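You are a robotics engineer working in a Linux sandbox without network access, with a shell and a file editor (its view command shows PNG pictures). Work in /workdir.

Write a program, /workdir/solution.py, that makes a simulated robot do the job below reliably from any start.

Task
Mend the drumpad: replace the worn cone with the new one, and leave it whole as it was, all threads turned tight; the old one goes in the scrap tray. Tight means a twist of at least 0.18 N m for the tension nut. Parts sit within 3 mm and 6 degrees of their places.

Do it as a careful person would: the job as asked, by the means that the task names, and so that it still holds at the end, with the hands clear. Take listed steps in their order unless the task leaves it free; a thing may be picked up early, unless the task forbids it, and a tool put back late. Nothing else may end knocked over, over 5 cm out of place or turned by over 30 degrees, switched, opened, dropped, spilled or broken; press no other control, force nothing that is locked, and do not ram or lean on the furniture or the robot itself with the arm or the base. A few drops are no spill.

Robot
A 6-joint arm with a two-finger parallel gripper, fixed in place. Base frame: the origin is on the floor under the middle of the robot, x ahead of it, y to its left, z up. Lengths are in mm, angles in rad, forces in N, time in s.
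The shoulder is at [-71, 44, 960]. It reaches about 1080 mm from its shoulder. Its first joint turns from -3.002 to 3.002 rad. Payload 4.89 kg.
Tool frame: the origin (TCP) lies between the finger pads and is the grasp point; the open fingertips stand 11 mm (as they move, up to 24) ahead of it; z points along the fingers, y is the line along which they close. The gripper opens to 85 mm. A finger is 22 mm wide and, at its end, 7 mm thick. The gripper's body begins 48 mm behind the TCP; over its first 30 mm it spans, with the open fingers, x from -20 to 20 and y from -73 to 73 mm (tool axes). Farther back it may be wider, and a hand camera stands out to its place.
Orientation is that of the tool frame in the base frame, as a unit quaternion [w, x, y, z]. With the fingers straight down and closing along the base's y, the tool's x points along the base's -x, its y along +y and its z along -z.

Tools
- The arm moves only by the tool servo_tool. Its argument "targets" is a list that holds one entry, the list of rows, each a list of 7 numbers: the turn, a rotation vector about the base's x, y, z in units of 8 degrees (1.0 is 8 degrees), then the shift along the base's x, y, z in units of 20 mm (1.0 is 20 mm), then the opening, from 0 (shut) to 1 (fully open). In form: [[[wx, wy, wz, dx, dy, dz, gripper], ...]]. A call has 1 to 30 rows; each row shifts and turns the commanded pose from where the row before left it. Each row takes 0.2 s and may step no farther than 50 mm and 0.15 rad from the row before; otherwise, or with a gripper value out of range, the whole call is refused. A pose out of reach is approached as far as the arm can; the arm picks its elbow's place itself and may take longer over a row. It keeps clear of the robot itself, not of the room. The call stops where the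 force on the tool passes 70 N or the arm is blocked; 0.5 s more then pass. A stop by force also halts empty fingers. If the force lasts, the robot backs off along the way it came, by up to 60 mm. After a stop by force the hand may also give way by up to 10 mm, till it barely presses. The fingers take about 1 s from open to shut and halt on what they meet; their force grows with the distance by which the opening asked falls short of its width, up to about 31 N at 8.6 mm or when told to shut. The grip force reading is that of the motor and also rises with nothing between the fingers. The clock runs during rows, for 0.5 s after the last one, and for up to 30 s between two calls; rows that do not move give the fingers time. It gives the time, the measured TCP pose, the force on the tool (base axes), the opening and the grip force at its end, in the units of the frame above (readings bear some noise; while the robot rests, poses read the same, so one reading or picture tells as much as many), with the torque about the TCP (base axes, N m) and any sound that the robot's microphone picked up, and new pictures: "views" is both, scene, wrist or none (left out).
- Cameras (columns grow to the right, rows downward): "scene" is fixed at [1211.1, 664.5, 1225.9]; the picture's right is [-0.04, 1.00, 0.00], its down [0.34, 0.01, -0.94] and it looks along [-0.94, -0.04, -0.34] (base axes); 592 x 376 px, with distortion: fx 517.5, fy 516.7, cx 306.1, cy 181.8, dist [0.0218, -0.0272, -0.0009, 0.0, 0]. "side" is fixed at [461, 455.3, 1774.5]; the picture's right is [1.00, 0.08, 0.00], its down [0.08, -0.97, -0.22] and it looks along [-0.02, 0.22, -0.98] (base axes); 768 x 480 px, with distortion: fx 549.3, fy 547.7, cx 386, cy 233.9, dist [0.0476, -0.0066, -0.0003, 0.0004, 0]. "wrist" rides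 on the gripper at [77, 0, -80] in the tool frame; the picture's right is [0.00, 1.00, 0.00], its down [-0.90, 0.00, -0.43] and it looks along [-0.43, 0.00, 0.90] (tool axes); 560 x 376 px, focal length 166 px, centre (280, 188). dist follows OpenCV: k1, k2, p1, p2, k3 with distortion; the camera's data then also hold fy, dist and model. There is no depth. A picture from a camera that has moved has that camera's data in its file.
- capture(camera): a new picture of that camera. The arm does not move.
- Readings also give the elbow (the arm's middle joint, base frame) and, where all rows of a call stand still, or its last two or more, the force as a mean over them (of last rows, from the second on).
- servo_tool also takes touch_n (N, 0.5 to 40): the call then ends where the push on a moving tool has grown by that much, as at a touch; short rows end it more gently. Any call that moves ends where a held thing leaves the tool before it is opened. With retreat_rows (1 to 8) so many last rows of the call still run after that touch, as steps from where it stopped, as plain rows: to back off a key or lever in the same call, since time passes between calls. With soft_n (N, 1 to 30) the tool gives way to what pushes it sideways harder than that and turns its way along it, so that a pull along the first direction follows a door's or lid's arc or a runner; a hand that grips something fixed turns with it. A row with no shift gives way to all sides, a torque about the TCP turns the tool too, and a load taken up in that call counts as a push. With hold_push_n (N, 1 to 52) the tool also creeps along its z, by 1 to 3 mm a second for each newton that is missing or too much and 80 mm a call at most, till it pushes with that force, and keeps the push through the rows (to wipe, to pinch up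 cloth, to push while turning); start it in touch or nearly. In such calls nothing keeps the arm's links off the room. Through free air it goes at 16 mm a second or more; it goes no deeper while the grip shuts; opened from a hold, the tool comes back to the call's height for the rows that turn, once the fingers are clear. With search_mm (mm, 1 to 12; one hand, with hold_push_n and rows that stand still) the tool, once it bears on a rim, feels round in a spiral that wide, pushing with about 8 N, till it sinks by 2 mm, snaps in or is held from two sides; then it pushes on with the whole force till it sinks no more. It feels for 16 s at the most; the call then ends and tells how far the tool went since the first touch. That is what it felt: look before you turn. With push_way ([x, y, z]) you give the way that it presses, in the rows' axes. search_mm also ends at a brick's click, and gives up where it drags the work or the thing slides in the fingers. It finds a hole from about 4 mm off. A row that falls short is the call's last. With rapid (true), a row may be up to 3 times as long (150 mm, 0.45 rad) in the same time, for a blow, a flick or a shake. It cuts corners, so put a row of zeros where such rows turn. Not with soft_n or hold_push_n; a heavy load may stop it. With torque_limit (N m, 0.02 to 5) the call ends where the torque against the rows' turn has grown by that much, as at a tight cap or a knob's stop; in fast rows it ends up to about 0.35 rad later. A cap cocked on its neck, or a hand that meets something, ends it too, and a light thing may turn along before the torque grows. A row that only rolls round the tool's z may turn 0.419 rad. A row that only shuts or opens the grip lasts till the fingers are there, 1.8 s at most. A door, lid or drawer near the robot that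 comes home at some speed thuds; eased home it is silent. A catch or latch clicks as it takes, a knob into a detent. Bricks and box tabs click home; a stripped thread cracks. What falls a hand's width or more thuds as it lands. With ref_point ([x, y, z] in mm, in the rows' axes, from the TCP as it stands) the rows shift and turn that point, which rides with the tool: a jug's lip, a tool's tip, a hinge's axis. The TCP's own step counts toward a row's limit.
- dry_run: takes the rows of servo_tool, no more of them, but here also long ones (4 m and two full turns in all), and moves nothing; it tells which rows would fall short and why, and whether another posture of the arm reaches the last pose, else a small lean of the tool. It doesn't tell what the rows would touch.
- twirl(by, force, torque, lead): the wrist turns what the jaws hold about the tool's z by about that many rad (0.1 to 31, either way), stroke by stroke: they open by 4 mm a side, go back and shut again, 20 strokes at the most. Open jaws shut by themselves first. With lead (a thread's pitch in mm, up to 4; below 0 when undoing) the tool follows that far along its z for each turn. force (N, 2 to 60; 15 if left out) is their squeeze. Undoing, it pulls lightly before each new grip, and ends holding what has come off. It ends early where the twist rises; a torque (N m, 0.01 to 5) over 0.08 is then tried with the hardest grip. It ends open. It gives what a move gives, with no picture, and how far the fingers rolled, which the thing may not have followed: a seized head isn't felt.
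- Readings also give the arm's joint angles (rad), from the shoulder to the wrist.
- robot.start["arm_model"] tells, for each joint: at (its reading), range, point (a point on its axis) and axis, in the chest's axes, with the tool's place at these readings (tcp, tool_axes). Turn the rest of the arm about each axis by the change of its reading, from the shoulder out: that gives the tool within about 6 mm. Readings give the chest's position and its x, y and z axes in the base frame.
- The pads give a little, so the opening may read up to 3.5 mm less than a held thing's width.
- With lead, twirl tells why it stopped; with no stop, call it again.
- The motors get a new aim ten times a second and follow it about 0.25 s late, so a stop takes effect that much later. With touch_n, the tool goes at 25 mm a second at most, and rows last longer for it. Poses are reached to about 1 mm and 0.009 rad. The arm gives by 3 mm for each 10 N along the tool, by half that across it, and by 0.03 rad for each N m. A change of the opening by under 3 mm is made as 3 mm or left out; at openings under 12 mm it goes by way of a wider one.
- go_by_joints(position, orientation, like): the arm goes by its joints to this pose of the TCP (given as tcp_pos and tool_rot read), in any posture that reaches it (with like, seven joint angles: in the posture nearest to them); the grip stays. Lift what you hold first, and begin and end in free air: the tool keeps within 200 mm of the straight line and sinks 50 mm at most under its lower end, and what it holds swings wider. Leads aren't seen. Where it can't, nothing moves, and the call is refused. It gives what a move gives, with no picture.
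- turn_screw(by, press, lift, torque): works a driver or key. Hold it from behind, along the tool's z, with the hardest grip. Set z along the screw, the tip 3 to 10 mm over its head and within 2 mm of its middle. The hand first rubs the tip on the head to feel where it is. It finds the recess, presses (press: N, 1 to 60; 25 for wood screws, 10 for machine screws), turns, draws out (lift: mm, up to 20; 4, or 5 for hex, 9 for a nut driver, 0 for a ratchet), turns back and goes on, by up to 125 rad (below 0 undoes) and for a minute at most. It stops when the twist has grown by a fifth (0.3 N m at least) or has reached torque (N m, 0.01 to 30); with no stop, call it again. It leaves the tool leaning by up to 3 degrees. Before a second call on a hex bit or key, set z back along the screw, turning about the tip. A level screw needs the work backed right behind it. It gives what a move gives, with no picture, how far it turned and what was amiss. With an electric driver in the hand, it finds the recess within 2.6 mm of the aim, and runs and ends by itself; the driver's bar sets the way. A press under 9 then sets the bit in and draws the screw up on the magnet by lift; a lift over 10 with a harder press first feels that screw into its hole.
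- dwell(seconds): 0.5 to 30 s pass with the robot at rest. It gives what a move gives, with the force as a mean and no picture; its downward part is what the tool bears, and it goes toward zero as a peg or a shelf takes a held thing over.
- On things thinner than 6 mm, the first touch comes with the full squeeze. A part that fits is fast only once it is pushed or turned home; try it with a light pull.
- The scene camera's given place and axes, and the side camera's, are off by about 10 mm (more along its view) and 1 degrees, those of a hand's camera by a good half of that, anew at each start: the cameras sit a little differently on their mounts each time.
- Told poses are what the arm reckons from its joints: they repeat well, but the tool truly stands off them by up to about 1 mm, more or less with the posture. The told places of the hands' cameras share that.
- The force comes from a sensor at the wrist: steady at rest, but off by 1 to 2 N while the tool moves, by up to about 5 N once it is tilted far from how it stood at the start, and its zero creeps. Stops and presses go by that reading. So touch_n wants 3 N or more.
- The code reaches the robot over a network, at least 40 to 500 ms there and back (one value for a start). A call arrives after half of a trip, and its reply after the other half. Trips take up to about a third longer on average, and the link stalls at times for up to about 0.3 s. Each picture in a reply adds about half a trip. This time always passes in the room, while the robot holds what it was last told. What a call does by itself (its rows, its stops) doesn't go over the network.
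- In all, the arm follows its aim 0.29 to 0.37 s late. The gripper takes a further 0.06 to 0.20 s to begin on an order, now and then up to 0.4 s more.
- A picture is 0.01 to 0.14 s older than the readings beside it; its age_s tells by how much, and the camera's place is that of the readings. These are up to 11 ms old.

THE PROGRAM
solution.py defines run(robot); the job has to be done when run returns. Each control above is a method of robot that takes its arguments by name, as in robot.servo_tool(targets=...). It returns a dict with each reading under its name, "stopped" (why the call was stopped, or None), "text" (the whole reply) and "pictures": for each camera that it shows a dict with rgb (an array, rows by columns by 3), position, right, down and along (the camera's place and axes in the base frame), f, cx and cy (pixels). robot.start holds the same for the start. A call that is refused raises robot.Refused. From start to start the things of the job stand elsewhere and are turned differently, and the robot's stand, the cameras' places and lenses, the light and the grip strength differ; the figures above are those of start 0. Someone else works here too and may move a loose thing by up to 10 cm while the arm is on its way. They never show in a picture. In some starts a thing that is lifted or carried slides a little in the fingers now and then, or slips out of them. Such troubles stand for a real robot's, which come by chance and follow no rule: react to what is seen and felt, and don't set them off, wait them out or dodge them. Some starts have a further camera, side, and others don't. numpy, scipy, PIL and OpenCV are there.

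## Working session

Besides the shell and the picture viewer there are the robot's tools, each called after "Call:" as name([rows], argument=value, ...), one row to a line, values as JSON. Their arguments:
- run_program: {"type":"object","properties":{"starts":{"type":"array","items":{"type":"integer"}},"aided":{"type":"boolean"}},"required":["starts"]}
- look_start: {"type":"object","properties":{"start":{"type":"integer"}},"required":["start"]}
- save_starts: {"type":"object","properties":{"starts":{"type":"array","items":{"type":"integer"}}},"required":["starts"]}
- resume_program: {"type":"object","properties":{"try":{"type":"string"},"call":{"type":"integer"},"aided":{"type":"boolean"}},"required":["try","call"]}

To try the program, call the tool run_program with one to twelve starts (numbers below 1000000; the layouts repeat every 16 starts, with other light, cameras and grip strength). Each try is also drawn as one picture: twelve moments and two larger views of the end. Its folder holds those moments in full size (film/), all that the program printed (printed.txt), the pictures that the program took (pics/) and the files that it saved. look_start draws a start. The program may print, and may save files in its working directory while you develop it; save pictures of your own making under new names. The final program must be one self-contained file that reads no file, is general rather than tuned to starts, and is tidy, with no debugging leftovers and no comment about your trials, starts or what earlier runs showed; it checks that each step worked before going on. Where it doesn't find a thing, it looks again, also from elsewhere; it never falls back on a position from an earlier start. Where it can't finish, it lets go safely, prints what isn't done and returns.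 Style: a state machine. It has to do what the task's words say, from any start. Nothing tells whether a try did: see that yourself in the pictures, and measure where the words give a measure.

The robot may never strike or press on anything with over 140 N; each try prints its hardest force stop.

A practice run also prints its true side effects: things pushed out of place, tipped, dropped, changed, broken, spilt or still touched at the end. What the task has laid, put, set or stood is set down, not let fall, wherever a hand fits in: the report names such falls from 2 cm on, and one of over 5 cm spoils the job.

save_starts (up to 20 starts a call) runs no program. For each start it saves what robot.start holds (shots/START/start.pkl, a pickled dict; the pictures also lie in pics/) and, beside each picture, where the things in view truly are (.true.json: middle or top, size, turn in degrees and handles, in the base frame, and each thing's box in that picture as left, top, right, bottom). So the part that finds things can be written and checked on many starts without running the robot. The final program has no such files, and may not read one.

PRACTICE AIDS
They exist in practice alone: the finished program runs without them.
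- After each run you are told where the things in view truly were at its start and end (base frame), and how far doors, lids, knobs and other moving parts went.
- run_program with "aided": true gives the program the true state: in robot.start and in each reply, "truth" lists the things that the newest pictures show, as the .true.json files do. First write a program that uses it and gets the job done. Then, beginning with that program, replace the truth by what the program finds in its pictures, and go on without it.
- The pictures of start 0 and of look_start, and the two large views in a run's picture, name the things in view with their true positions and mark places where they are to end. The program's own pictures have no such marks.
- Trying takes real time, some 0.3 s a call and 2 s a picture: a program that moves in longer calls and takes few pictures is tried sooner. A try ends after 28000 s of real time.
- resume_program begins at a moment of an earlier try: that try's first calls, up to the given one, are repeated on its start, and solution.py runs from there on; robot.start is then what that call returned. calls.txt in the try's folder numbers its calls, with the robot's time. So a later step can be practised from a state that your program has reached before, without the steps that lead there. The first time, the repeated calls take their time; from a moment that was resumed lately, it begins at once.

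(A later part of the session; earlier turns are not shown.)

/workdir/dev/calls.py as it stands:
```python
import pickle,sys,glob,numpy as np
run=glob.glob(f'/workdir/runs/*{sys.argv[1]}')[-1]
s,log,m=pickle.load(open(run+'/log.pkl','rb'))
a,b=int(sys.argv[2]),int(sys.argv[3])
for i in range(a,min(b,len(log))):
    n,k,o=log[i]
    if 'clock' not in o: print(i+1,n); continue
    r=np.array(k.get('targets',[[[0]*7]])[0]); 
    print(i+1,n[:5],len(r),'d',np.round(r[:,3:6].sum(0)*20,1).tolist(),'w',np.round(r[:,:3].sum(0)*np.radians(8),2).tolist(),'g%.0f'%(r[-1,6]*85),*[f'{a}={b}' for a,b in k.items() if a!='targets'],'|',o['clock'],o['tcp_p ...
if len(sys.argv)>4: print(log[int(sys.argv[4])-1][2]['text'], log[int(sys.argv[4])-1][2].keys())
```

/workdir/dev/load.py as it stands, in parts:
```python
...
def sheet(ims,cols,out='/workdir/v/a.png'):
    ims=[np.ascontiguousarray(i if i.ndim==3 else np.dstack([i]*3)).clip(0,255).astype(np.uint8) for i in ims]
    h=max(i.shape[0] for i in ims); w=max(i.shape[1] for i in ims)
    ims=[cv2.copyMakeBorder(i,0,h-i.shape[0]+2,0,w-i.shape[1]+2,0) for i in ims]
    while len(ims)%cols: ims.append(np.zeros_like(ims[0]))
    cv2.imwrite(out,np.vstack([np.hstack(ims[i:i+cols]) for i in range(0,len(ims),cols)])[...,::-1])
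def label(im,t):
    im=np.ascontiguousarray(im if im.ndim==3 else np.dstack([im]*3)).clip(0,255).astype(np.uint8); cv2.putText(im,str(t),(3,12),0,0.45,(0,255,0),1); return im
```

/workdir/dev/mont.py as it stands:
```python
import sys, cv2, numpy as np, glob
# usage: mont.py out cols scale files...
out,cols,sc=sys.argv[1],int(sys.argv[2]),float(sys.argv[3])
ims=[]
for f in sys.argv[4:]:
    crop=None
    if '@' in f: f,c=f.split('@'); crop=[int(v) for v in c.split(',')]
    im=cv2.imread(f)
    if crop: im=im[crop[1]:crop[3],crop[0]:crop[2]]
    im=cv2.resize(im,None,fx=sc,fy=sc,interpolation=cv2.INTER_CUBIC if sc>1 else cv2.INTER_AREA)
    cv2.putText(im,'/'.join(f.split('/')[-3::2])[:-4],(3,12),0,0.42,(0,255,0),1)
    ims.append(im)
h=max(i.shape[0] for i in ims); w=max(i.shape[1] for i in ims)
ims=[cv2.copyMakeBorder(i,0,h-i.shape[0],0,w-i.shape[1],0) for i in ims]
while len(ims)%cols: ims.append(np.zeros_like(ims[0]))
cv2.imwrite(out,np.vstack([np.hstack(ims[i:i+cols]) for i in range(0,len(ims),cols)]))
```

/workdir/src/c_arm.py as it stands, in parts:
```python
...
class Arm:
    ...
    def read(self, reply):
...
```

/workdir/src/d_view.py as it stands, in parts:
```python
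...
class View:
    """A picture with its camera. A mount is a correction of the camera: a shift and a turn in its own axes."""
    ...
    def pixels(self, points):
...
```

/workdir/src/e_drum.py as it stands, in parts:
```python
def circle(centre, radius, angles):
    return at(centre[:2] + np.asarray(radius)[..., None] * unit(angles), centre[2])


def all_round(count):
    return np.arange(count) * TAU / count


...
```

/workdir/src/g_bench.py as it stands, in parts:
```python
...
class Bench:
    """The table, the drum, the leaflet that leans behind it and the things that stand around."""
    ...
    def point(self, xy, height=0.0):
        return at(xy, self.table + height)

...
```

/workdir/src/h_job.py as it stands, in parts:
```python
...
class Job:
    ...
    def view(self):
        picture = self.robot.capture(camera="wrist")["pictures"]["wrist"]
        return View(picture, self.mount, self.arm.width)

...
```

```bash
cd /workdir; for s in 49 51 55 57 59 61; do echo "== $s"; grep -v '> \|twist\|parked \[' runs/015_start$s/notes.txt | cut -c1-150 | sed 's/  */ /g'; done
```

```text
== 49
 496 #166 held head [-0.037 -0.554 -3.605 -0.005 0.04 0.006] [0. 0.046] [1. 0.274 0.188 0.16 0. 0. 0.542 0.5 0.006 0.185]
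 509 #171 head down -0.511
 518 #177 worn cone True [-0.111 1.366 0. ]
 540 #189 cone down -0.299
 543 #192 cone put True [-1.01 1.87 0. ]
 550 #194 new cone True [ 1.416 -0.863 0. ]
 572 #207 cone down 3.7
 575 #210 cone put True [ 1.101 -1.725 0. ]
 586 #214 parked head [-0.323 -0.339 0.335] [ 0.003 -0.003] 0.003 [1. 0.621 0.684 0.215 0.504 0.393 0.479 0.377 0.25 0.205]
 611 #224 held head [ 0.916 0.369 -2.179 -0.003 0.007 -0.012] [-0.003 0.013] [1. 0.257 0.194 0.16 0. 0. 0.542 0.285 0.016 0.203]
 615 #226 held head [-0.137 -0.558 -0.003 -0.002 0.005 0.006] [0. 0.013] [1. 0.257 0.181 0.16 0. 0. 0.542 0.479 0. 0.149]
 624 #228 head on -0.713 [ 0.327 -0.178] [-0.001 -0. 0.004]
 624 #229 held head [-0.193 0.036 0.978 -0.005 -0.008 -0.008] [-0.006 -0.008] [1. 0.273 0.167 0.132 0. 0. 0.271 0.458 0.05 0.133]
 630 #233 head seated [-0.153 -0.289 0.871 0.005 -0.003 0. ] [1. 0.282 0.889 0. ]
 633 #235 nut seen [ 0.109 -2.066 -0.002] 0.792
 659 #250 nut on stud -0.399 [-0.072 -0.601]
 874 #312 seated -0.329 0.14
 892 #323 nut seen [-0.793 -0.943 -0.003] 0.792
 911 #331 nut on stud 8.096 [0.283 0.47 ]
 916 #332 searched [ 0.383 0.87 -0.504]
 991 #353 seated -0.003 0.18
1008 #364 nut seen [-0.68 -1.184 -0.004] 0.666
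1031 #375 nut on stud 7.894 [-0.051 0.619]
1038 #376 searched [-0.151 0.519 -0.606]
1116 #400 seated -0.014 0.32
1141 #413 final nut [-0.098 -0.01 0.278] 0.791
1141 #413 final nut [ 0.074 -0.167 -0.311] 0.803
1141 #413 final nut [ 0.073 0.2 -0.19 ] 0.792
== 51
 359 #133 held head [-0.81 0.784 -2.018 -0.01 0.008 -0.005] [-0.008 0.012] [1. 0.218 0.229 0.167 0. 0. 0.481 0.343 0.063 0.151]
 370 #137 head down -0.777
 380 #143 worn cone True [-1.103 1.124 0. ]
 397 #152 cone down -0.599
 400 #155 cone put True [-2.769 2.746 0. ]
 404 #157 new cone True [0.124 0.065 0. ]
 429 #173 cone down 2.203
 433 #176 cone put True [-1.609 1.116 0. ]
 441 #180 parked head [ 0.908 -1.044 0.423] [0.001 0.002] 0.0 [1. 0.67 0.531 0.177 0.438 0.359 0.479 0.385 0.219 0.163]
 460 #186 held head [-1.777 0.728 -1.232 -0.01 0.016 0.002] [-0.014 0.021] [1. 0.097 0.451 0.174 0. 0. 0.438 0.358 0.146 0.13 ]
 465 #188 held head [ 0.606 -0.059 -0.852 -0.002 -0.01 0. ] [-0.004 -0.007] [1. 0.232 0.222 0.132 0. 0. 0.46 0.269 0.048 0.168]
 481 #197 head on -0.731 [-0.092 -0.116] [ 0. -0.002 -0.001]
 481 #198 held head [-0.585 -0.109 0.933 0.003 -0.001 0.005] [ 0.003 -0.004] [1. 0.194 0.257 0.125 0. 0. 0.296 0.224 0.062 0.101]
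 487 #202 head seated [-0.718 -0.486 0.215 0.011 -0.002 -0. ] [1. 0.226 0.861 0. ]
 490 #204 nut seen [-0.973 -0.988 -0.001] 0.176
 496 #207 !! take_nut Trouble('the grip on the nut reads 0.0 mm')
 516 #218 truth new cone [ 1. -1.] [366. 788. 779.] 0 111.0
 516 #218 truth mesh head [-1. -1.] [364. 787. 800.] 0 45.0
 516 #218 truth drum hoop [ 1. 11.] [357. 796. 806.] 0 45.0
 516 #218 truth tension nut [-64. 120.] [234. 828. 757.] 0 126.0
 516 #218 truth tension nut [ -86. -127.] [393. 637. 757.] 0 93.0
 516 #218 truth tension nut [ 6. -149.] [474. 687. 757.] 0 162.0
 516 #218 truth worn cone [-179. -56.] [277. 622. 762.] 0 33.0
 516 #218 truth scrap tray [-178. -53.] [276. 625. 755.] 0 171.0
 519 #220 nut seen [-1.022 1.401 -0.002] 0.958
 548 #237 nut on stud -0.901 [-0.299 -0.971]
 622 #257 seated -0.026 0.1
 643 #272 nut seen [-1.7 -0.957 -0.001] 1.0
 675 #289 nut on stud 7.899 [0.703 0.184]
 681 #290 searched [ 1.403 0.684 -0.301]
 760 #314 seated 0.019 0.08
 776 #325 nut seen [-1.599 -0.301 0.001] 1.0
 798 #334 nut on stud 0.201 [0.849 0.457]
 875 #358 seated -0.007 -0.03
 900 #372 final nut [ 0.386 -0.473 0.6 ] 0.937
 900 #372 final nut [-0.228 -0.248 -0.817] 0.966
 900 #372 final nut [-0.244 -0.206 0.537] 0.794
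== 55
 344 #130 held head [-0.223 0.377 -3.863 -0.029 0.007 -0.006] [-0.03 0.01] [1. 0.25 0.208 0.139 0. 0. 0.521 0.521 0.104 0.176]
 354 #133 head down -1.842
 363 #139 worn cone True [-1.541 1.182 0. ]
 379 #148 cone down -0.6
 383 #151 cone put True [-1.84 4.689 0. ]
 386 #153 new cone True [0.128 0.186 0. ]
 402 #163 cone down 2.4
 406 #166 cone put True [-0.982 1.355 0. ]
 414 #170 parked head [ 1.116 -0.212 0.034] [ 0.005 -0.004] -0.01 [1. 0.518 0.538 0.219 0.448 0.406 0.177 0.273 0.26 0.229]
 435 #178 held head [ 0.611 0.678 -1.597 -0.013 0.005 0.009] [-0.012 0.003] [1. 0.297 0.194 0.167 0. 0. 0.375 0.307 0.104 0.128]
 439 #180 held head [ 0.561 0.253 -1.131 0.001 -0. 0.004] [ 0.001 -0.005] [1. 0.266 0.194 0.188 0. 0. 0.542 0.458 0.124 0.149]
 447 #182 head on -1.687 [0.159 0.129] [ 0.001 -0.005 0.002]
 447 #183 held head [-0.464 -0.749 1.885 -0.03 0.005 0.003] [-0.03 0. ] [1. 0.194 0.108 0.035 0. 0. 0.271 0.161 0.08 0.109]
 452 #187 head seated [-0.201 -0.761 0.335 0.007 -0.025 0. ] [1. 0.416 0.59 0. ]
 456 #189 nut seen [-1.034 0.286 -0.003] 1.0
 473 #199 nut on stud 8.498 [-0.44 -0.043]
 479 #200 searched [-0.74 -1.043 -0.702]
 548 #220 seated -0.023 0.03
 572 #237 nut seen [-0.53 0.764 0.001] 0.896
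 598 #251 nut on stud 0.001 [-0.638 -0.08 ]
 672 #274 seated 0.008 0.02
 689 #287 nut seen [-0.655 -0.24 0.003] 1.0
 709 #295 nut on stud -0.397 [-0.919 -0.513]
 789 #323 seated -0.018 0.13
 813 #336 final nut [ 0.418 -0.463 0.728] 0.979
 813 #336 final nut [-0.172 0.205 -0.792] 0.891
 813 #336 final nut [-0.132 -0.2 0.245] 0.833
== 57
 311 #120 held head [-0.158 -0.756 -5.662 -0.057 0.046 0.001] [-0.058 0.049] [1. 0.146 0.396 0.125 0. 0. 0.542 0.494 0.082 0.088]
 321 #124 head down 0.132
 330 #130 worn cone True [-1.489 0.856 0. ]
 346 #140 cone down -0.599
 349 #143 cone put True [-1.866 0.823 0. ]
 352 #145 new cone True [0.735 0.407 0. ]
 366 #154 cone down 2.398
 369 #157 cone put True [-2.273 0.858 0. ]
 377 #161 parked head [ 0.112 -0.99 0.209] [0.001 0.001] 0.003 [1. 0.659 0.635 0.187 0.333 0.209 0.26 0.39 0.219 0.049]
 396 #169 held head [ 0.001 0.066 -1.219 -0.007 -0.001 0. ] [-0.01 0.003] [1. 0.278 0.201 0.139 0. 0. 0.452 0.219 0.022 0.099]
 400 #171 held head [-0.119 0.167 -0.551 -0.003 0.002 -0.003] [-0.007 0.004] [1. 0.236 0.174 0.132 0. 0. 0.542 0.458 0.016 0.079]
 409 #174 head on -0.858 [-0.321 0.304] [-0.002 -0.004 0.001]
 409 #175 held head [ 0.172 -0.319 1.016 0.002 -0.004 -0.008] [-0. -0.008] [1. 0.313 0.132 0.104 0. 0. 0.271 0.438 0.021 0.149]
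 413 #179 head seated [-0.485 -0.526 0.057 -0.002 -0.045 0. ] [1. 0.287 0.694 0. ]
 416 #181 nut seen [2.198 0.572 0. ] 0.176
 435 #194 nut on stud 10.0 [-0.103 0.093]
 443 #195 searched [2.497 2.593 0.2 ]
 516 #219 seated 0.004 0.03
 534 #234 nut seen [ 0.015 -0.212 0.003] 1.0
 555 #245 nut on stud 0.004 [-0.907 0.456]
 625 #267 seated 0.015 0.16
 642 #281 nut seen [ 0.428 -0.737 -0. ] 0.937
 666 #297 nut on stud 4.098 [-0.656 0.301]
 671 #298 searched [-0.756 0.701 -0.402]
 745 #324 seated 0.002 0.0
 765 #336 final nut [ 0.188 -0.497 0.335] 0.95
 765 #336 final nut [-0.146 -0.146 -0.689] 0.984
 765 #336 final nut [ 0.016 -0.153 -0.559] 0.602
== 59
 325 #128 held head [ 0.558 -0.021 -5.045 -0.041 0.028 -0.005] [-0.042 0.024] [1. 0.144 0.347 0.167 0. 0. 0.521 0.438 0.026 0.057]
 334 #131 head down -0.826
 343 #137 worn cone True [-1.871 0.206 0. ]
 362 #150 cone down -0.599
 365 #153 cone put True [-1.313 0.416 0. ]
 368 #155 new cone True [-0.485 -0.536 0. ]
 383 #165 cone down 2.3
 386 #168 cone put True [-2.274 0.69 0. ]
 393 #172 parked head [ 0.681 -1.723 0.175] [0.003 0.001] -0.005 [1. 0.685 0.708 0.174 0.438 0.5 0.396 0.25 0.198 0.24 ]
 414 #180 held head [ 0.606 0.246 -1.741 -0.002 -0.004 -0.006] [-0.008 -0.005] [1. 0.104 0.194 0.153 0. 0. 0.542 0.479 0. 0.26 ]
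 418 #182 held head [ 0.66 0.288 -0.971 -0.006 0.016 -0.002] [-0.008 0.014] [1. 0.113 0.417 0.188 0. 0. 0.542 0.542 0.017 0.083]
 429 #187 head on -1.079 [ 0.095 -0.522] [ 0.005 -0.002 -0.003]
 429 #188 held head [-0.502 -0.275 0.246 -0.027 0.024 -0.001] [-0.022 0.022] [1. 0.118 0.208 0.021 0. 0. 0.292 0.396 0.187 0.178]
 434 #192 head seated [-0.301 -1.376 0.453 0.007 -0.001 -0. ] [1. 0.22 0.917 0. ]
 436 #194 nut seen [ 3.494 -5.028 -0.006] 0.744
 455 #205 nut on stud -0.207 [-0.767 0.325]
 529 #227 seated 0.0 0.07
 544 #238 nut seen [-0.196 0.032 0.002] 0.934
 574 #256 nut on stud -0.197 [0.041 0.336]
 649 #281 seated 0.029 0.13
 662 #291 nut seen [0. 0. 0.] 0.0
 670 #297 !! take_nut Trouble('the grip on the nut reads 0.0 mm')
 689 #308 truth new cone [ 0. -0.] [295. 717. 779.] 0 -48.0
 689 #308 truth mesh head [-2. 0.] [293. 716. 800.] 0 45.0
 689 #308 truth drum hoop [-1. 11.] [286. 724. 806.] 0 45.0
 689 #308 truth tension nut [-231. 127.] [ 41. 644. 751.] 76 139.0
 689 #308 truth tension nut [-87. -50.] [268. 620. 817.] 0 -12.0
 689 #308 truth tension nut [ 87. -50.] [391. 743. 817.] 0 -136.0
 689 #308 truth worn cone [-181. -25.] [184. 572. 762.] 0 60.0
 689 #308 truth scrap tray [-183. -24.] [182. 571. 755.] 0 -146.0
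== 61
 300 #116 held head [-0.074 0.865 -1.749 -0.009 0.011 0.005] [-0.013 0.008] [1. 0.211 0.417 0.139 0. 0. 0.521 0.354 0.046 0.051]
 310 #120 head down -0.601
 318 #126 worn cone True [-2.031 0.256 0. ]
 332 #135 cone down -0.498
 334 #138 cone put True [-0.67 1.311 0. ]
 338 #140 new cone True [-0.271 1.257 0. ]
 353 #152 cone down 2.6
 356 #155 cone put True [-2.206 2.79 0. ]
 363 #159 parked head [ 0.546 -0.115 0.091] [0. 0.003] -0.006 [1. 0.52 0.531 0.229 0.385 0.448 0.365 0.21 0.323 0.183]
 383 #167 held head [-0.373 0.922 -1.623 -0.013 -0.001 -0.003] [-0.021 0.003] [1. 0.135 0.389 0.181 0. 0. 0.438 0.458 0.072 0.043]
 387 #169 held head [-0.589 0.251 -0.988 -0.006 0.011 0.003] [-0.013 0.014] [1. 0.138 0.431 0.174 0. 0. 0.542 0.396 0.191 0.026]
 396 #173 head on -0.432 [ 0.134 -0.063] [0.001 0. 0.002]
 396 #174 held head [ 0.085 -0.227 0.097 0.001 0.001 0.004] [0.002 0.001] [1. 0.18 0.438 0.174 0. 0. 0.312 0.354 0.125 0.055]
 400 #178 head seated [-0.193 -0.908 1.008 0.007 0.005 -0. ] [1. 0.34 0.931 0. ]
 403 #180 nut seen [-0.509 1.128 -0.003] 0.833
 418 #188 nut on stud -0.302 [-0.426 -0.345]
 487 #211 seated -0.012 0.22
 501 #222 nut seen [-1.52 0.386 -0.003] 0.632
 521 #234 nut on stud 8.596 [0.22 0.496]
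 527 #235 searched [ 0.82 -0.104 -0.304]
 599 #262 seated 0.015 0.11
 613 #274 nut seen [-1.233 0.337 -0.002] 0.879
 633 #285 nut on stud 0.099 [ 0.06 -0.434]
 700 #310 seated -0.004 0.04
 721 #325 final nut [ 0.131 -0.437 0.306] 0.906
 721 #325 final nut [-0.019 0.007 -0.365] 0.867
 721 #325 final nut [ 0.384 0.521 -1.556] 0.693
```

```bash
cd /workdir; c(){ echo "== $1"; python dev/calls.py 015_start$1 $2 $3 | cut -c1-200; }; c 50 130 140; c 52 39 47; c 54 114 120; c 56 124 132; c 56 165 172; c 60 188 206; c 62 110 117
```

```text
== 50
131 servo 1 d [-0.0, 0.2, 0.1] w [-0.0, -0.0, -0.0] g30 | 320.4 [343.1, 625.9, 828.0] F [-0.4, 0.1, -0.5] T 0.01 w 30.0 0.0 q6 -1.40  
132 servo 1 d [-0.0, -0.3, -0.0] w [-0.0, -0.0, -0.0] g30 | 321.5 [343.2, 624.7, 827.7] F [-0.4, 0.0, 0.2] T 0.0 w 30.0 0.0 q6 -1.41  
133 servo 1 d [-0.1, 0.2, 0.1] w [-0.0, -0.0, -0.0] g30 | 322.5 [343.2, 624.8, 827.7] F [-0.7, 0.1, -0.1] T 0.0 w 30.0 0.0 q6 -1.41  
134 servo 1 d [0.0, 0.0, 0.0] w [0.0, 0.0, 0.0] g0 | 328.3 [342.5, 625.2, 827.8] F [-2.6, -2.0, 0.3] T -0.18 w 9.7 42.5 q6 -1.40  
135 servo 13 d [0.0, 0.0, 36.1] w [0.0, 0.0, 0.0] g0 touch_n=14.0 | 331.7 [342.6, 625.7, 863.6] F [-0.2, 0.0, -2.0] T 0.0 w 9.7 42.9 q6 -1.40  
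136 capture
137 servo 13 d [208.9, 115.7, -19.5] w [-0.04, -0.04, 0.8] g0 | 335.6 [551.9, 740.9, 844.8] F [-0.2, -0.4, -1.7] T 0.01 w 9.7 42.2 q6 -2.30  
138 servo 4 d [0.0, -0.1, -46.1] w [0.0, -0.0, 0.0] g0 | 337.2 [551.8, 740.8, 798.5] F [-0.4, 0.1, -1.2] T 0.0 w 9.7 42.7 q6 -2.30  
139 servo 18 d [0.0, 0.0, -21.0] w [0.0, 0.0, 0.0] g0 touch_n=3.5 | 341.6 [552.0, 741.0, 777.6] F [0.4, -0.6, 1.8] T 0.0 w 9.7 42.9 q6 -2.31  
140 capture
== 52
40 servo 15 d [0.0, 0.0, 0.0] w [0.0, 0.0, -5.71] g40 | 105.1 [258.3, 823.4, 850.6] F [-0.1, 0.2, -0.4] T -0.01 w 40.3 0.1 q6 2.86  
41 servo 15 d [0.0, 0.0, 0.9] w [0.0, 0.0, 5.71] g0 torque_limit=1.0 | 109.4 [258.6, 823.8, 852.3] F [0.0, 0.2, -0.2] T -0.03 w 25.9 36.7 q6 -2.86  
42 servo 6 d [0.0, 0.0, 7.0] w [0.0, 0.0, 0.0] g0 touch_n=6.0 | 111.4 [258.8, 823.8, 859.4] F [-0.2, 0.2, -1.4] T -0.02 w 25.9 36.2 q6 -2.85  
43 servo 5 d [0.0, 0.0, 11.1] w [0.0, 0.0, 0.0] g0 touch_n=12.0 | 113.1 [258.5, 823.7, 870.6] F [0.0, 0.5, -1.0] T -0.02 w 25.9 37.2 q6 -2.85  
44 servo 10 d [-79.2, -70.7, -54.9] w [0.0, -0.0, -0.19] g0 | 115.9 [179.6, 753.2, 815.2] F [-0.2, -0.3, -0.2] T 0.02 w 25.9 36.5 q6 -2.61  
45 servo 1 d [-0.2, -0.1, -21.3] w [-0.0, -0.0, -0.0] g0 | 116.9 [179.1, 753.1, 794.6] F [0.1, 0.1, -0.8] T 0.0 w 25.9 37.1 q6 -2.61  
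46 servo 14 d [0.0, 0.0, -16.4] w [0.0, 0.0, 0.0] g0 touch_n=3.5 | 118.2 [179.2, 753.1, 794.2] F [0.0, 0.1, -0.4] T 0.0 w 25.9 36.8 q6 -2.61 stopped in row 4: the force on the tool changed by as much 
47 capture
== 54
115 servo 1 d [0.1, 0.0, -8.1] w [0.0, -0.0, 0.0] g30 | 326.3 [235.5, 659.0, 843.8] F [-0.9, 0.0, 0.9] T 0.04 w 30.0 0.0 q6 -1.24  
116 servo 4 d [0.0, 0.0, -16.0] w [0.0, 0.0, 0.0] g30 touch_n=7.0 | 327.9 [235.5, 659.2, 827.7] F [-0.6, 0.4, 0.8] T 0.02 w 30.0 0.0 q6 -1.24  
117 servo 1 d [0.0, 0.0, 0.0] w [0.0, 0.0, 0.0] g0 | 333.8 [235.5, 659.1, 827.8] F [-0.3, 0.4, 1.1] T -0.02 w 9.7 36.7 q6 -1.24  
118 servo 13 d [0.0, 0.0, 36.0] w [0.0, 0.0, 0.0] g0 touch_n=14.0 | 337.3 [236.9, 659.5, 863.0] F [4.7, 3.2, -2.8] T 0.02 w 10.0 37.3 q6 -1.24  
119 capture
120 capture
== 56
125 servo 2 d [0.0, 0.0, 30.0] w [0.0, -0.0, 0.0] g30 | 329.1 [575.0, 703.7, 804.5] F [0.4, -0.5, -0.3] T 0.02 w 30.4 0.1 q6 -2.34  
126 servo 13 d [-170.1, -229.4, 135.6] w [-0.04, 0.01, -0.07] g85 | 332.5 [404.9, 474.5, 940.6] F [0.2, -0.3, -0.3] T 0.02 w 85.1 0.0 q6 -2.34  
127 capture
128 servo 8 d [30.5, 172.9, -75.1] w [-0.0, 0.0, 0.21] g51 | 335.2 [436.2, 647.2, 865.1] F [0.3, -0.3, 0.3] T 0.03 w 51.2 0.1 q6 -2.40  
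129 capture
130 servo 2 d [-2.3, 0.4, -39.9] w [-0.0, -0.0, -0.0] g51 | 336.6 [433.6, 647.3, 825.1] F [0.1, -0.2, -0.2] T 0.03 w 51.2 0.2 q6 -2.40  
131 servo 8 d [0.0, 0.0, -35.9] w [0.0, 0.0, 0.0] g51 touch_n=7.0 | 339.0 [433.4, 647.5, 789.1] F [0.4, -0.1, -0.1] T 0.02 w 51.2 0.1 q6 -2.40  
132 servo 1 d [0.0, 0.0, 0.0] w [0.0, 0.0, 0.0] g28 | 340.6 [433.5, 647.7, 792.2] F [0.7, -0.7, 7.5] T 0.04 w 25.6 23.8 q6 -2.40  
== 56
166 servo 2 d [1.9, -1.1, -61.0] w [-0.0, -0.0, 0.0] g51 | 391.8 [296.2, 629.3, 804.4] F [0.4, -0.4, 0.5] T 0.02 w 51.2 0.1 q6 1.40  
167 servo 1 d [0.2, 0.1, -0.0] w [-0.0, -0.0, 0.0] g51 | 392.7 [296.2, 629.4, 804.1] F [0.4, -0.2, 0.6] T 0.03 w 51.2 0.0 q6 1.40  
168 servo 1 d [0.2, 0.1, 0.1] w [-0.0, -0.0, 0.0] g51 | 393.7 [297.1, 629.4, 804.0] F [0.4, -0.3, 0.3] T 0.02 w 51.2 0.1 q6 1.40  
169 servo 8 d [0.0, 0.0, -35.9] w [0.0, 0.0, 0.0] g51 touch_n=7.0 | 396.1 [296.9, 629.7, 768.6] F [0.1, 0.0, 0.1] T 0.03 w 51.2 0.0 q6 1.40  
170 servo 1 d [0.0, 0.0, 0.0] w [0.0, 0.0, 0.0] g28 | 398.4 [296.8, 629.6, 768.7] F [0.1, -0.4, -0.2] T 0.02 w 30.4 8.7 q6 1.40 stopped in row 1: the held thing left the tool; the commande 
171 servo 4 d [0.0, 0.0, 25.0] w [0.0, 0.0, -0.0] g28 | 399.8 [296.5, 629.4, 792.5] F [-0.2, -0.1, -0.5] T 0.02 w 28.0 0.1 q6 1.40 stopped in row 4: the held thing left the tool; the commande 
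172 capture
== 60
189 servo 1 d [-0.9, 1.3, -17.8] w [0.0, 0.0, 0.0] g48 | 476.8 [425.4, 629.2, 809.1] F [0.0, -0.2, 0.0] T 0.01 w 48.5 0.1 q6 -1.20  
190 servo 6 d [0.0, 0.0, -24.0] w [0.0, 0.0, 0.0] g48 touch_n=7.0 | 479.0 [425.4, 629.6, 785.4] F [-0.2, -0.2, -0.1] T 0.01 w 48.5 0.1 q6 -1.20  
191 servo 1 d [-0.3, -0.2, -0.1] w [0.0, 0.0, 0.0] g48 | 480.1 [425.4, 629.7, 785.6] F [-0.1, 0.2, -0.1] T 0.01 w 48.5 0.1 q6 -1.20  
192 servo 1 d [-0.2, -0.2, -0.2] w [0.0, 0.0, 0.0] g48 | 481.3 [424.7, 628.7, 785.6] F [-0.3, -0.3, -0.6] T 0.01 w 48.5 0.1 q6 -1.20  
193 servo 1 d [0.0, 0.0, 0.0] w [0.0, 0.0, 0.0] g0 | 483.1 [424.5, 628.8, 784.6] F [0.1, 0.4, 0.0] T 0.01 w 24.8 44.1 q6 -1.20  
194 servo 2 d [0.0, 0.0, 20.0] w [0.0, 0.0, -0.0] g0 | 484.5 [424.3, 628.5, 805.0] F [0.1, -0.6, -1.4] T -0.01 w 24.8 43.4 q6 -1.20  
195 servo 19 d [37.6, 185.0, 63.4] w [0.0, -0.0, 1.76] g0 | 489.3 [461.2, 814.2, 869.2] F [0.0, -0.2, -0.7] T -0.01 w 24.8 44.0 q6 -2.85  
196 servo 1 d [0.4, -0.2, -4.2] w [0.0, 0.0, -0.0] g0 | 490.5 [462.7, 813.8, 864.0] F [0.2, -0.5, -0.9] T 0.02 w 24.8 44.2 q6 -2.85  
197 servo 1 d [-0.2, 0.0, 0.2] w [0.0, 0.0, -0.0] g0 | 491.7 [462.6, 813.8, 864.1] F [0.2, -0.4, -1.0] T 0.01 w 24.8 44.3 q6 -2.85  
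198 servo 1 d [-0.1, 0.0, 0.2] w [0.0, 0.0, -0.0] g0 | 492.9 [461.7, 814.1, 865.2] F [0.1, -0.3, -0.6] T 0.01 w 24.8 44.2 q6 -2.85  
199 servo 1 d [0.2, -0.1, -0.2] w [-0.0, -0.0, -0.0] g0 | 494.1 [462.8, 813.6, 864.8] F [0.3, -0.5, -0.9] T 0.0 w 24.8 43.6 q6 -2.85  
200 servo 1 d [-0.2, 0.1, -0.1] w [0.0, -0.0, -0.0] g0 | 495.2 [461.8, 814.3, 864.7] F [0.1, -0.4, -0.7] T 0.01 w 24.8 43.9 q6 -2.85  
201 servo 1 d [0.2, -0.2, -0.0] w [0.0, -0.0, -0.0] g0 | 496.4 [462.0, 814.3, 864.3] F [-0.1, -0.1, -0.7] T 0.0 w 24.8 44.0 q6 -2.85  
202 servo 1 d [0.1, -0.2, 0.1] w [0.0, 0.0, -0.0] g0 | 497.6 [462.0, 814.3, 864.3] F [0.0, -0.1, -0.4] T 0.0 w 24.8 43.9 q6 -2.85  
203 servo 1 d [0.1, -0.2, 0.1] w [0.0, 0.0, -0.0] g0 | 498.8 [462.0, 814.3, 864.3] F [0.0, -0.1, -0.4] T 0.0 w 24.8 44.2 q6 -2.85  
204 servo 16 d [0.0, 0.0, -18.9] w [0.0, 0.0, 0.0] g0 touch_n=3.5 | 501.0 [462.9, 813.1, 860.7] F [0.4, -0.3, 0.4] T 0.0 w 24.8 43.6 q6 -2.85 stopped in row 7: the force on the tool changed by as much
205 servo 5 d [0.0, 0.0, 0.0] w [0.0, 0.0, 0.0] g0 hold_push_n=8 search_mm=4 push_way=[-0.0, -0.0, -1.0] | 518.6 [461.8, 814.1, 860.9] F [0.7, -2.0, 8.0] T 0.02 w 24.8 43.6 q6 -2.84  
206 capture
== 62
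111 servo 1 d [0.1, -0.2, -0.1] w [-0.0, 0.0, -0.0] g40 | 319.9 [299.6, -851.2, 849.9] F [0.1, 0.1, 0.5] T 0.01 w 40.0 0.0 q6 2.85  
112 servo 1 d [-0.3, -0.1, -0.0] w [-0.0, 0.0, -0.0] g40 | 321.2 [298.5, -852.1, 850.0] F [0.2, 0.2, 0.1] T 0.01 w 40.0 0.0 q6 2.85  
113 servo 15 d [0.0, 0.0, 0.9] w [0.0, 0.0, 5.7] g0 torque_limit=1.0 | 325.8 [298.9, -852.0, 851.7] F [0.0, 0.0, -0.1] T -0.03 w 25.2 41.0 q6 -2.84  
114 servo 6 d [0.0, 0.0, 6.9] w [0.0, 0.0, 0.0] g0 touch_n=6.0 | 328.1 [298.8, -851.9, 857.6] F [0.0, 0.6, -0.7] T -0.02 w 25.2 40.7 q6 -2.84  
115 servo 4 d [0.0, 0.0, 9.9] w [0.0, 0.0, 0.0] g0 touch_n=12.0 | 330.0 [298.8, -851.9, 868.3] F [-0.1, 0.2, -0.7] T -0.03 w 25.2 40.7 q6 -2.84  
116 servo 14 d [-89.8, 246.9, -53.2] w [-0.0, 0.0, -0.14] g0 | 332.7 [232.5, -669.9, 891.2] F [0.0, -0.3, 0.1] T 0.0 w 0.0 31.3 q6 -2.81 stopped in row 8: the held thing left the tool; the commande 
117 capture
```

```bash
cd /workdir; L(){ ls runs/015_start$1/pics/*wrist.png | tail -$2; }; python dev/mont.py v/a.png 3 1 $(L 50 2) $(L 52 1) $(L 54 1) $(L 56 1) $(L 60 2) $(L 62 1) $(L 59 6 | head -1)
```

```text
(no output)
```

View /workdir/v/a.png

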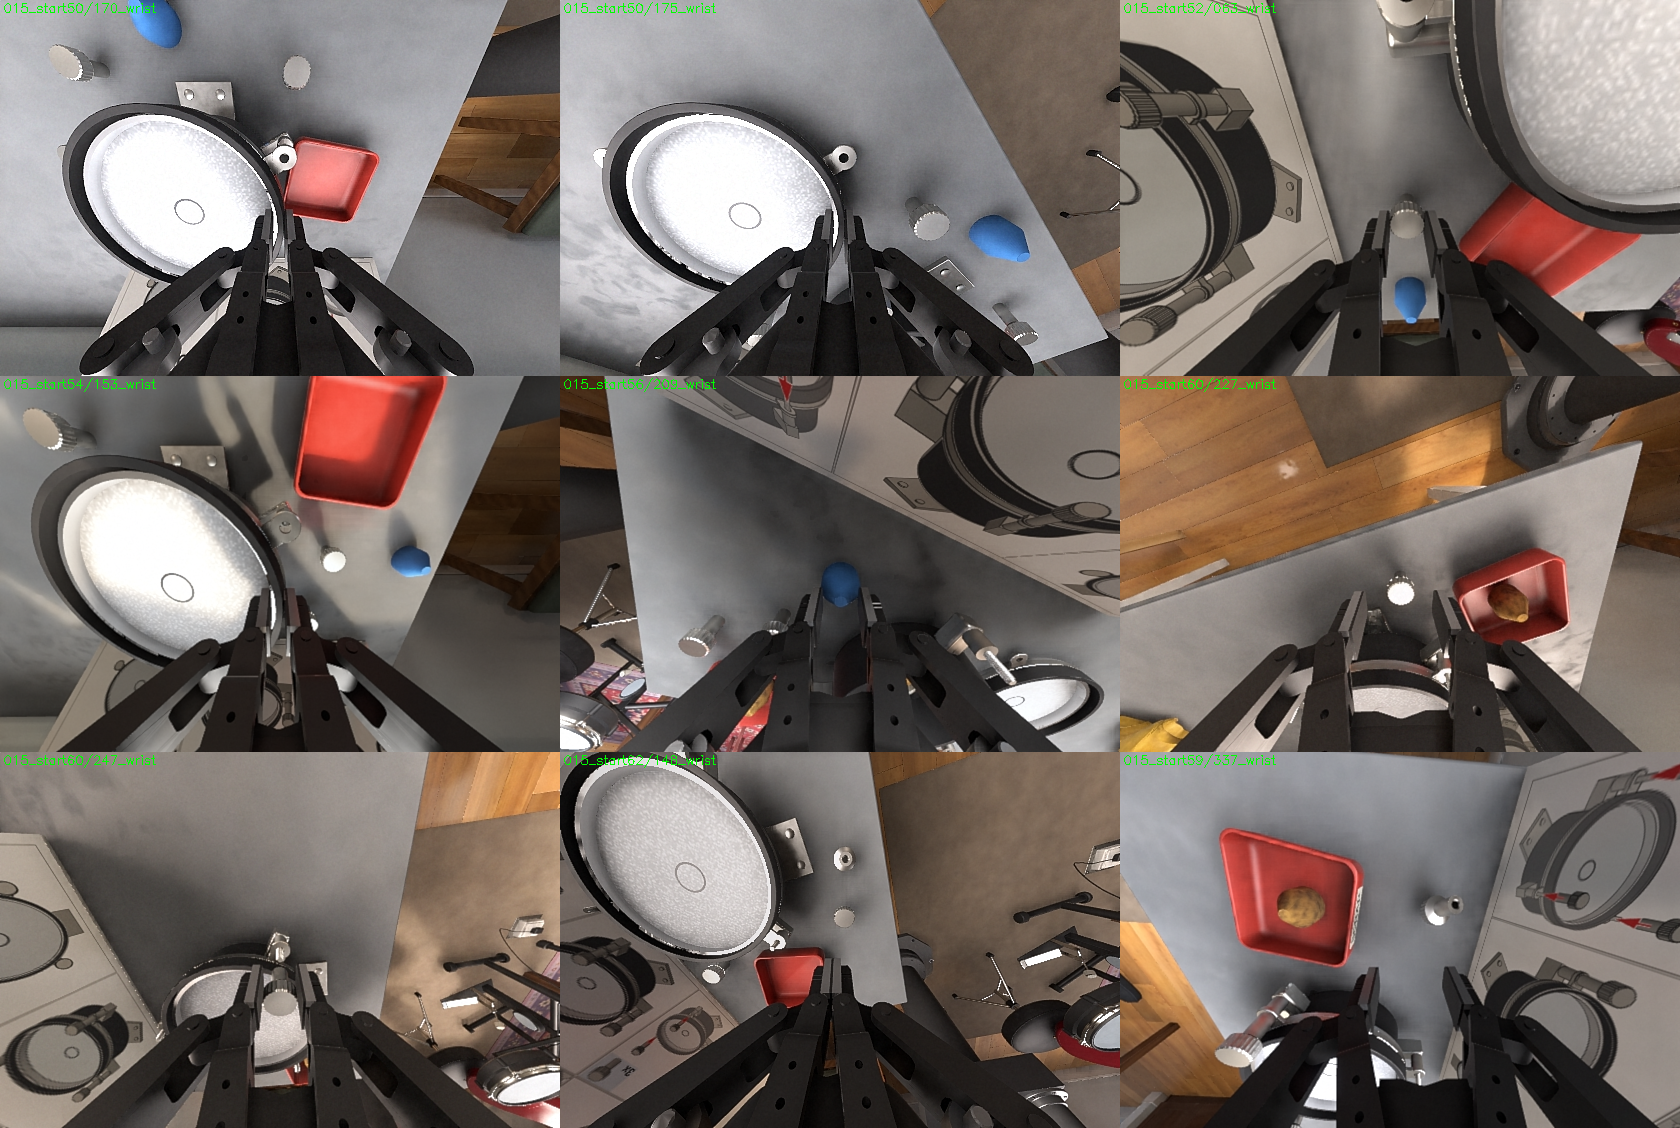

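```bash
cd /workdir; cat >> dev/load.py <<'E'
def run_log(run):
    run=glob.glob(f'/workdir/runs/*{run}')[-1]
    s,log,marks=pickle.load(open(run+'/log.pkl','rb'))
    files=sorted(glob.glob(run+'/pics/*_wrist.png'))[1:]
    caps=[i for i,(n,k,o) in enumerate(log) if n=='capture' and k['camera']=='wrist']
    return run,s,log,marks,dict(zip(caps,files))
def run_view(R,i,mount=None):
    run,s,log,marks,files=R
    w=[o['width'] for n,k,o in log[:i] if 'width' in o][-1]
    if mount is None: mount=pickle.loads(marks[-1][2])[0]['mount']
    p=dict(log[i][2]['pictures']['wrist'],rgb=cv2.imread(files[i])[...,::-1].copy())
    return View(p,mount,w)
def run_bench(R,n=-1):
    b=Bench.__new__(Bench); b.__dict__.update(pickle.loads(R[3][n][2])[1]); return b
def zoom(view,centre,curves=(),half=40,k=5):
    c=view.pixels(np.asarray(centre,float)); o=np.round(c-half).astype(int)
    M=np.array([[k,0,-o[0]*k+k/2-.5],[0,k,-o[1]*k+k/2-.5]],float)
    im=cv2.warpAffine(view.rgb,M,(2*half*k,2*half*k),flags=cv2.INTER_CUBIC).clip(0,255).astype(np.uint8)
    for pts,col in curves:
        for q in (view.pixels(pts)-o)*k+k/2-.5: cv2.circle(im,tuple(np.round(q).astype(int)),1,col,-1)
    return im
E
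cat > dev/t8.py <<'E'
exec(open('/workdir/dev/load.py').read())
R=run_log('013_start5'); b=run_bench(R); print(sorted(R[4]))
ims=[]
for i in sorted(R[4])[14:17]+[sorted(R[4])[21],sorted(R[4])[22]]:
    v=run_view(R,i); c=b.point(b.centre,25); A=all_round(40)
    ims.append(label(zoom(v,c,[(circle(b.point(b.centre,30),21.,A),(0,255,0)),(circle(b.point(b.centre,30),18.5,A),(255,0,0)),(circle(b.point(b.centre,21),18.5,A),(0,255,255))],50,4),i))
v=run_view(R,sorted(R[4])[-1]); p=np.array([401.3,626.3])
ims.append(zoom(v,b.point(p,18),[(circle(b.point(p,35),7.5,all_round(16)),(0,255,0)),(circle(b.point(p,11),13.,all_round(20)),(255,0,0))],25,8))
sheet(ims,3)
for s in (49,51,55,57,59,61):
    R=run_log(f'015_start{s}'); log=R[2]
    for i,(n,k,o) in enumerate(log):
        if n=='servo_tool' and abs(k['targets'][0][-1][6]*85-28)<.1 and abs(log[i-1][1].get('targets',[[[0]*7]])[0][-1][6]*85-51)<.1: print(s,i,log[i-1][2]['tcp_pos'][2],o['tcp_pos'][2],o['wrist_force'],o['width'],o['finger_force'],log[i+1][2]['width'])
print([t for t in run_log('015_start59')[2][-1][2]['truth'] if 'nut' in t['name']])
E
python dev/t8.py
```

```text
[3, 5, 7, 9, 11, 13, 15, 52, 88, 121, 129, 136, 138, 146, 148, 153, 155, 163, 165, 172, 174, 176, 184, 186, 190, 194, 196, 241]
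49 179 789.6 791.9 [-5.0, -2.6, 5.0] 30.8 7.7 30.1
49 200 768.4 768.6 [-0.4, -1.4, 0.4] 30.1 4.7 30.1
51 145 789.9 792.6 [0.3, 0.2, 6.6] 30.4 6.1 30.0
51 166 769.2 769.6 [-0.8, 0.4, 2.0] 29.6 5.4 29.6
55 141 789.6 792.3 [0.1, -0.8, 6.5] 30.3 6.4 29.9
55 155 768.5 768.9 [0.7, -0.4, 1.7] 29.6 5.4 29.6
57 133 789.3 792.0 [2.3, -0.3, 5.9] 29.1 6.4 29.1
57 147 768.2 768.5 [0.4, -0.2, 1.1] 29.9 5.8 29.9
59 142 790.2 792.0 [-1.3, 1.7, 3.3] 29.9 6.1 29.9
59 157 768.6 769.0 [-1.0, -0.6, 0.6] 29.9 3.8 29.9
61 128 789.2 791.8 [0.0, 0.1, 5.1] 29.7 5.6 29.7
61 142 768.6 769.0 [1.4, -0.1, 1.2] 29.9 4.5 29.9
[{'name': 'tension nut', 'centre': [41.0, 644.0, 751.0], 'size': [26.0, 26.0, 35.0], 'yaw': 139.0, 'tilt': 76, 'foot_top_z': [731.0, 770.0]}, {'name': 'tension nut', 'centre': [268.0, 620.0, 817.0], 'size': [26.0, 26.0, 35.0], 'yaw': -12.0, 'tilt': 0, 'foot_top_z': [800.0, 835.0]}, {'name': 'tension nut', 'centre': [391.0, 743.0, 817.0], 'size': [26.0, 26.0, 35.0], 'yaw': -136.0, 'tilt': 0, 'foot_top_z': [800.0, 835.0]}]
```

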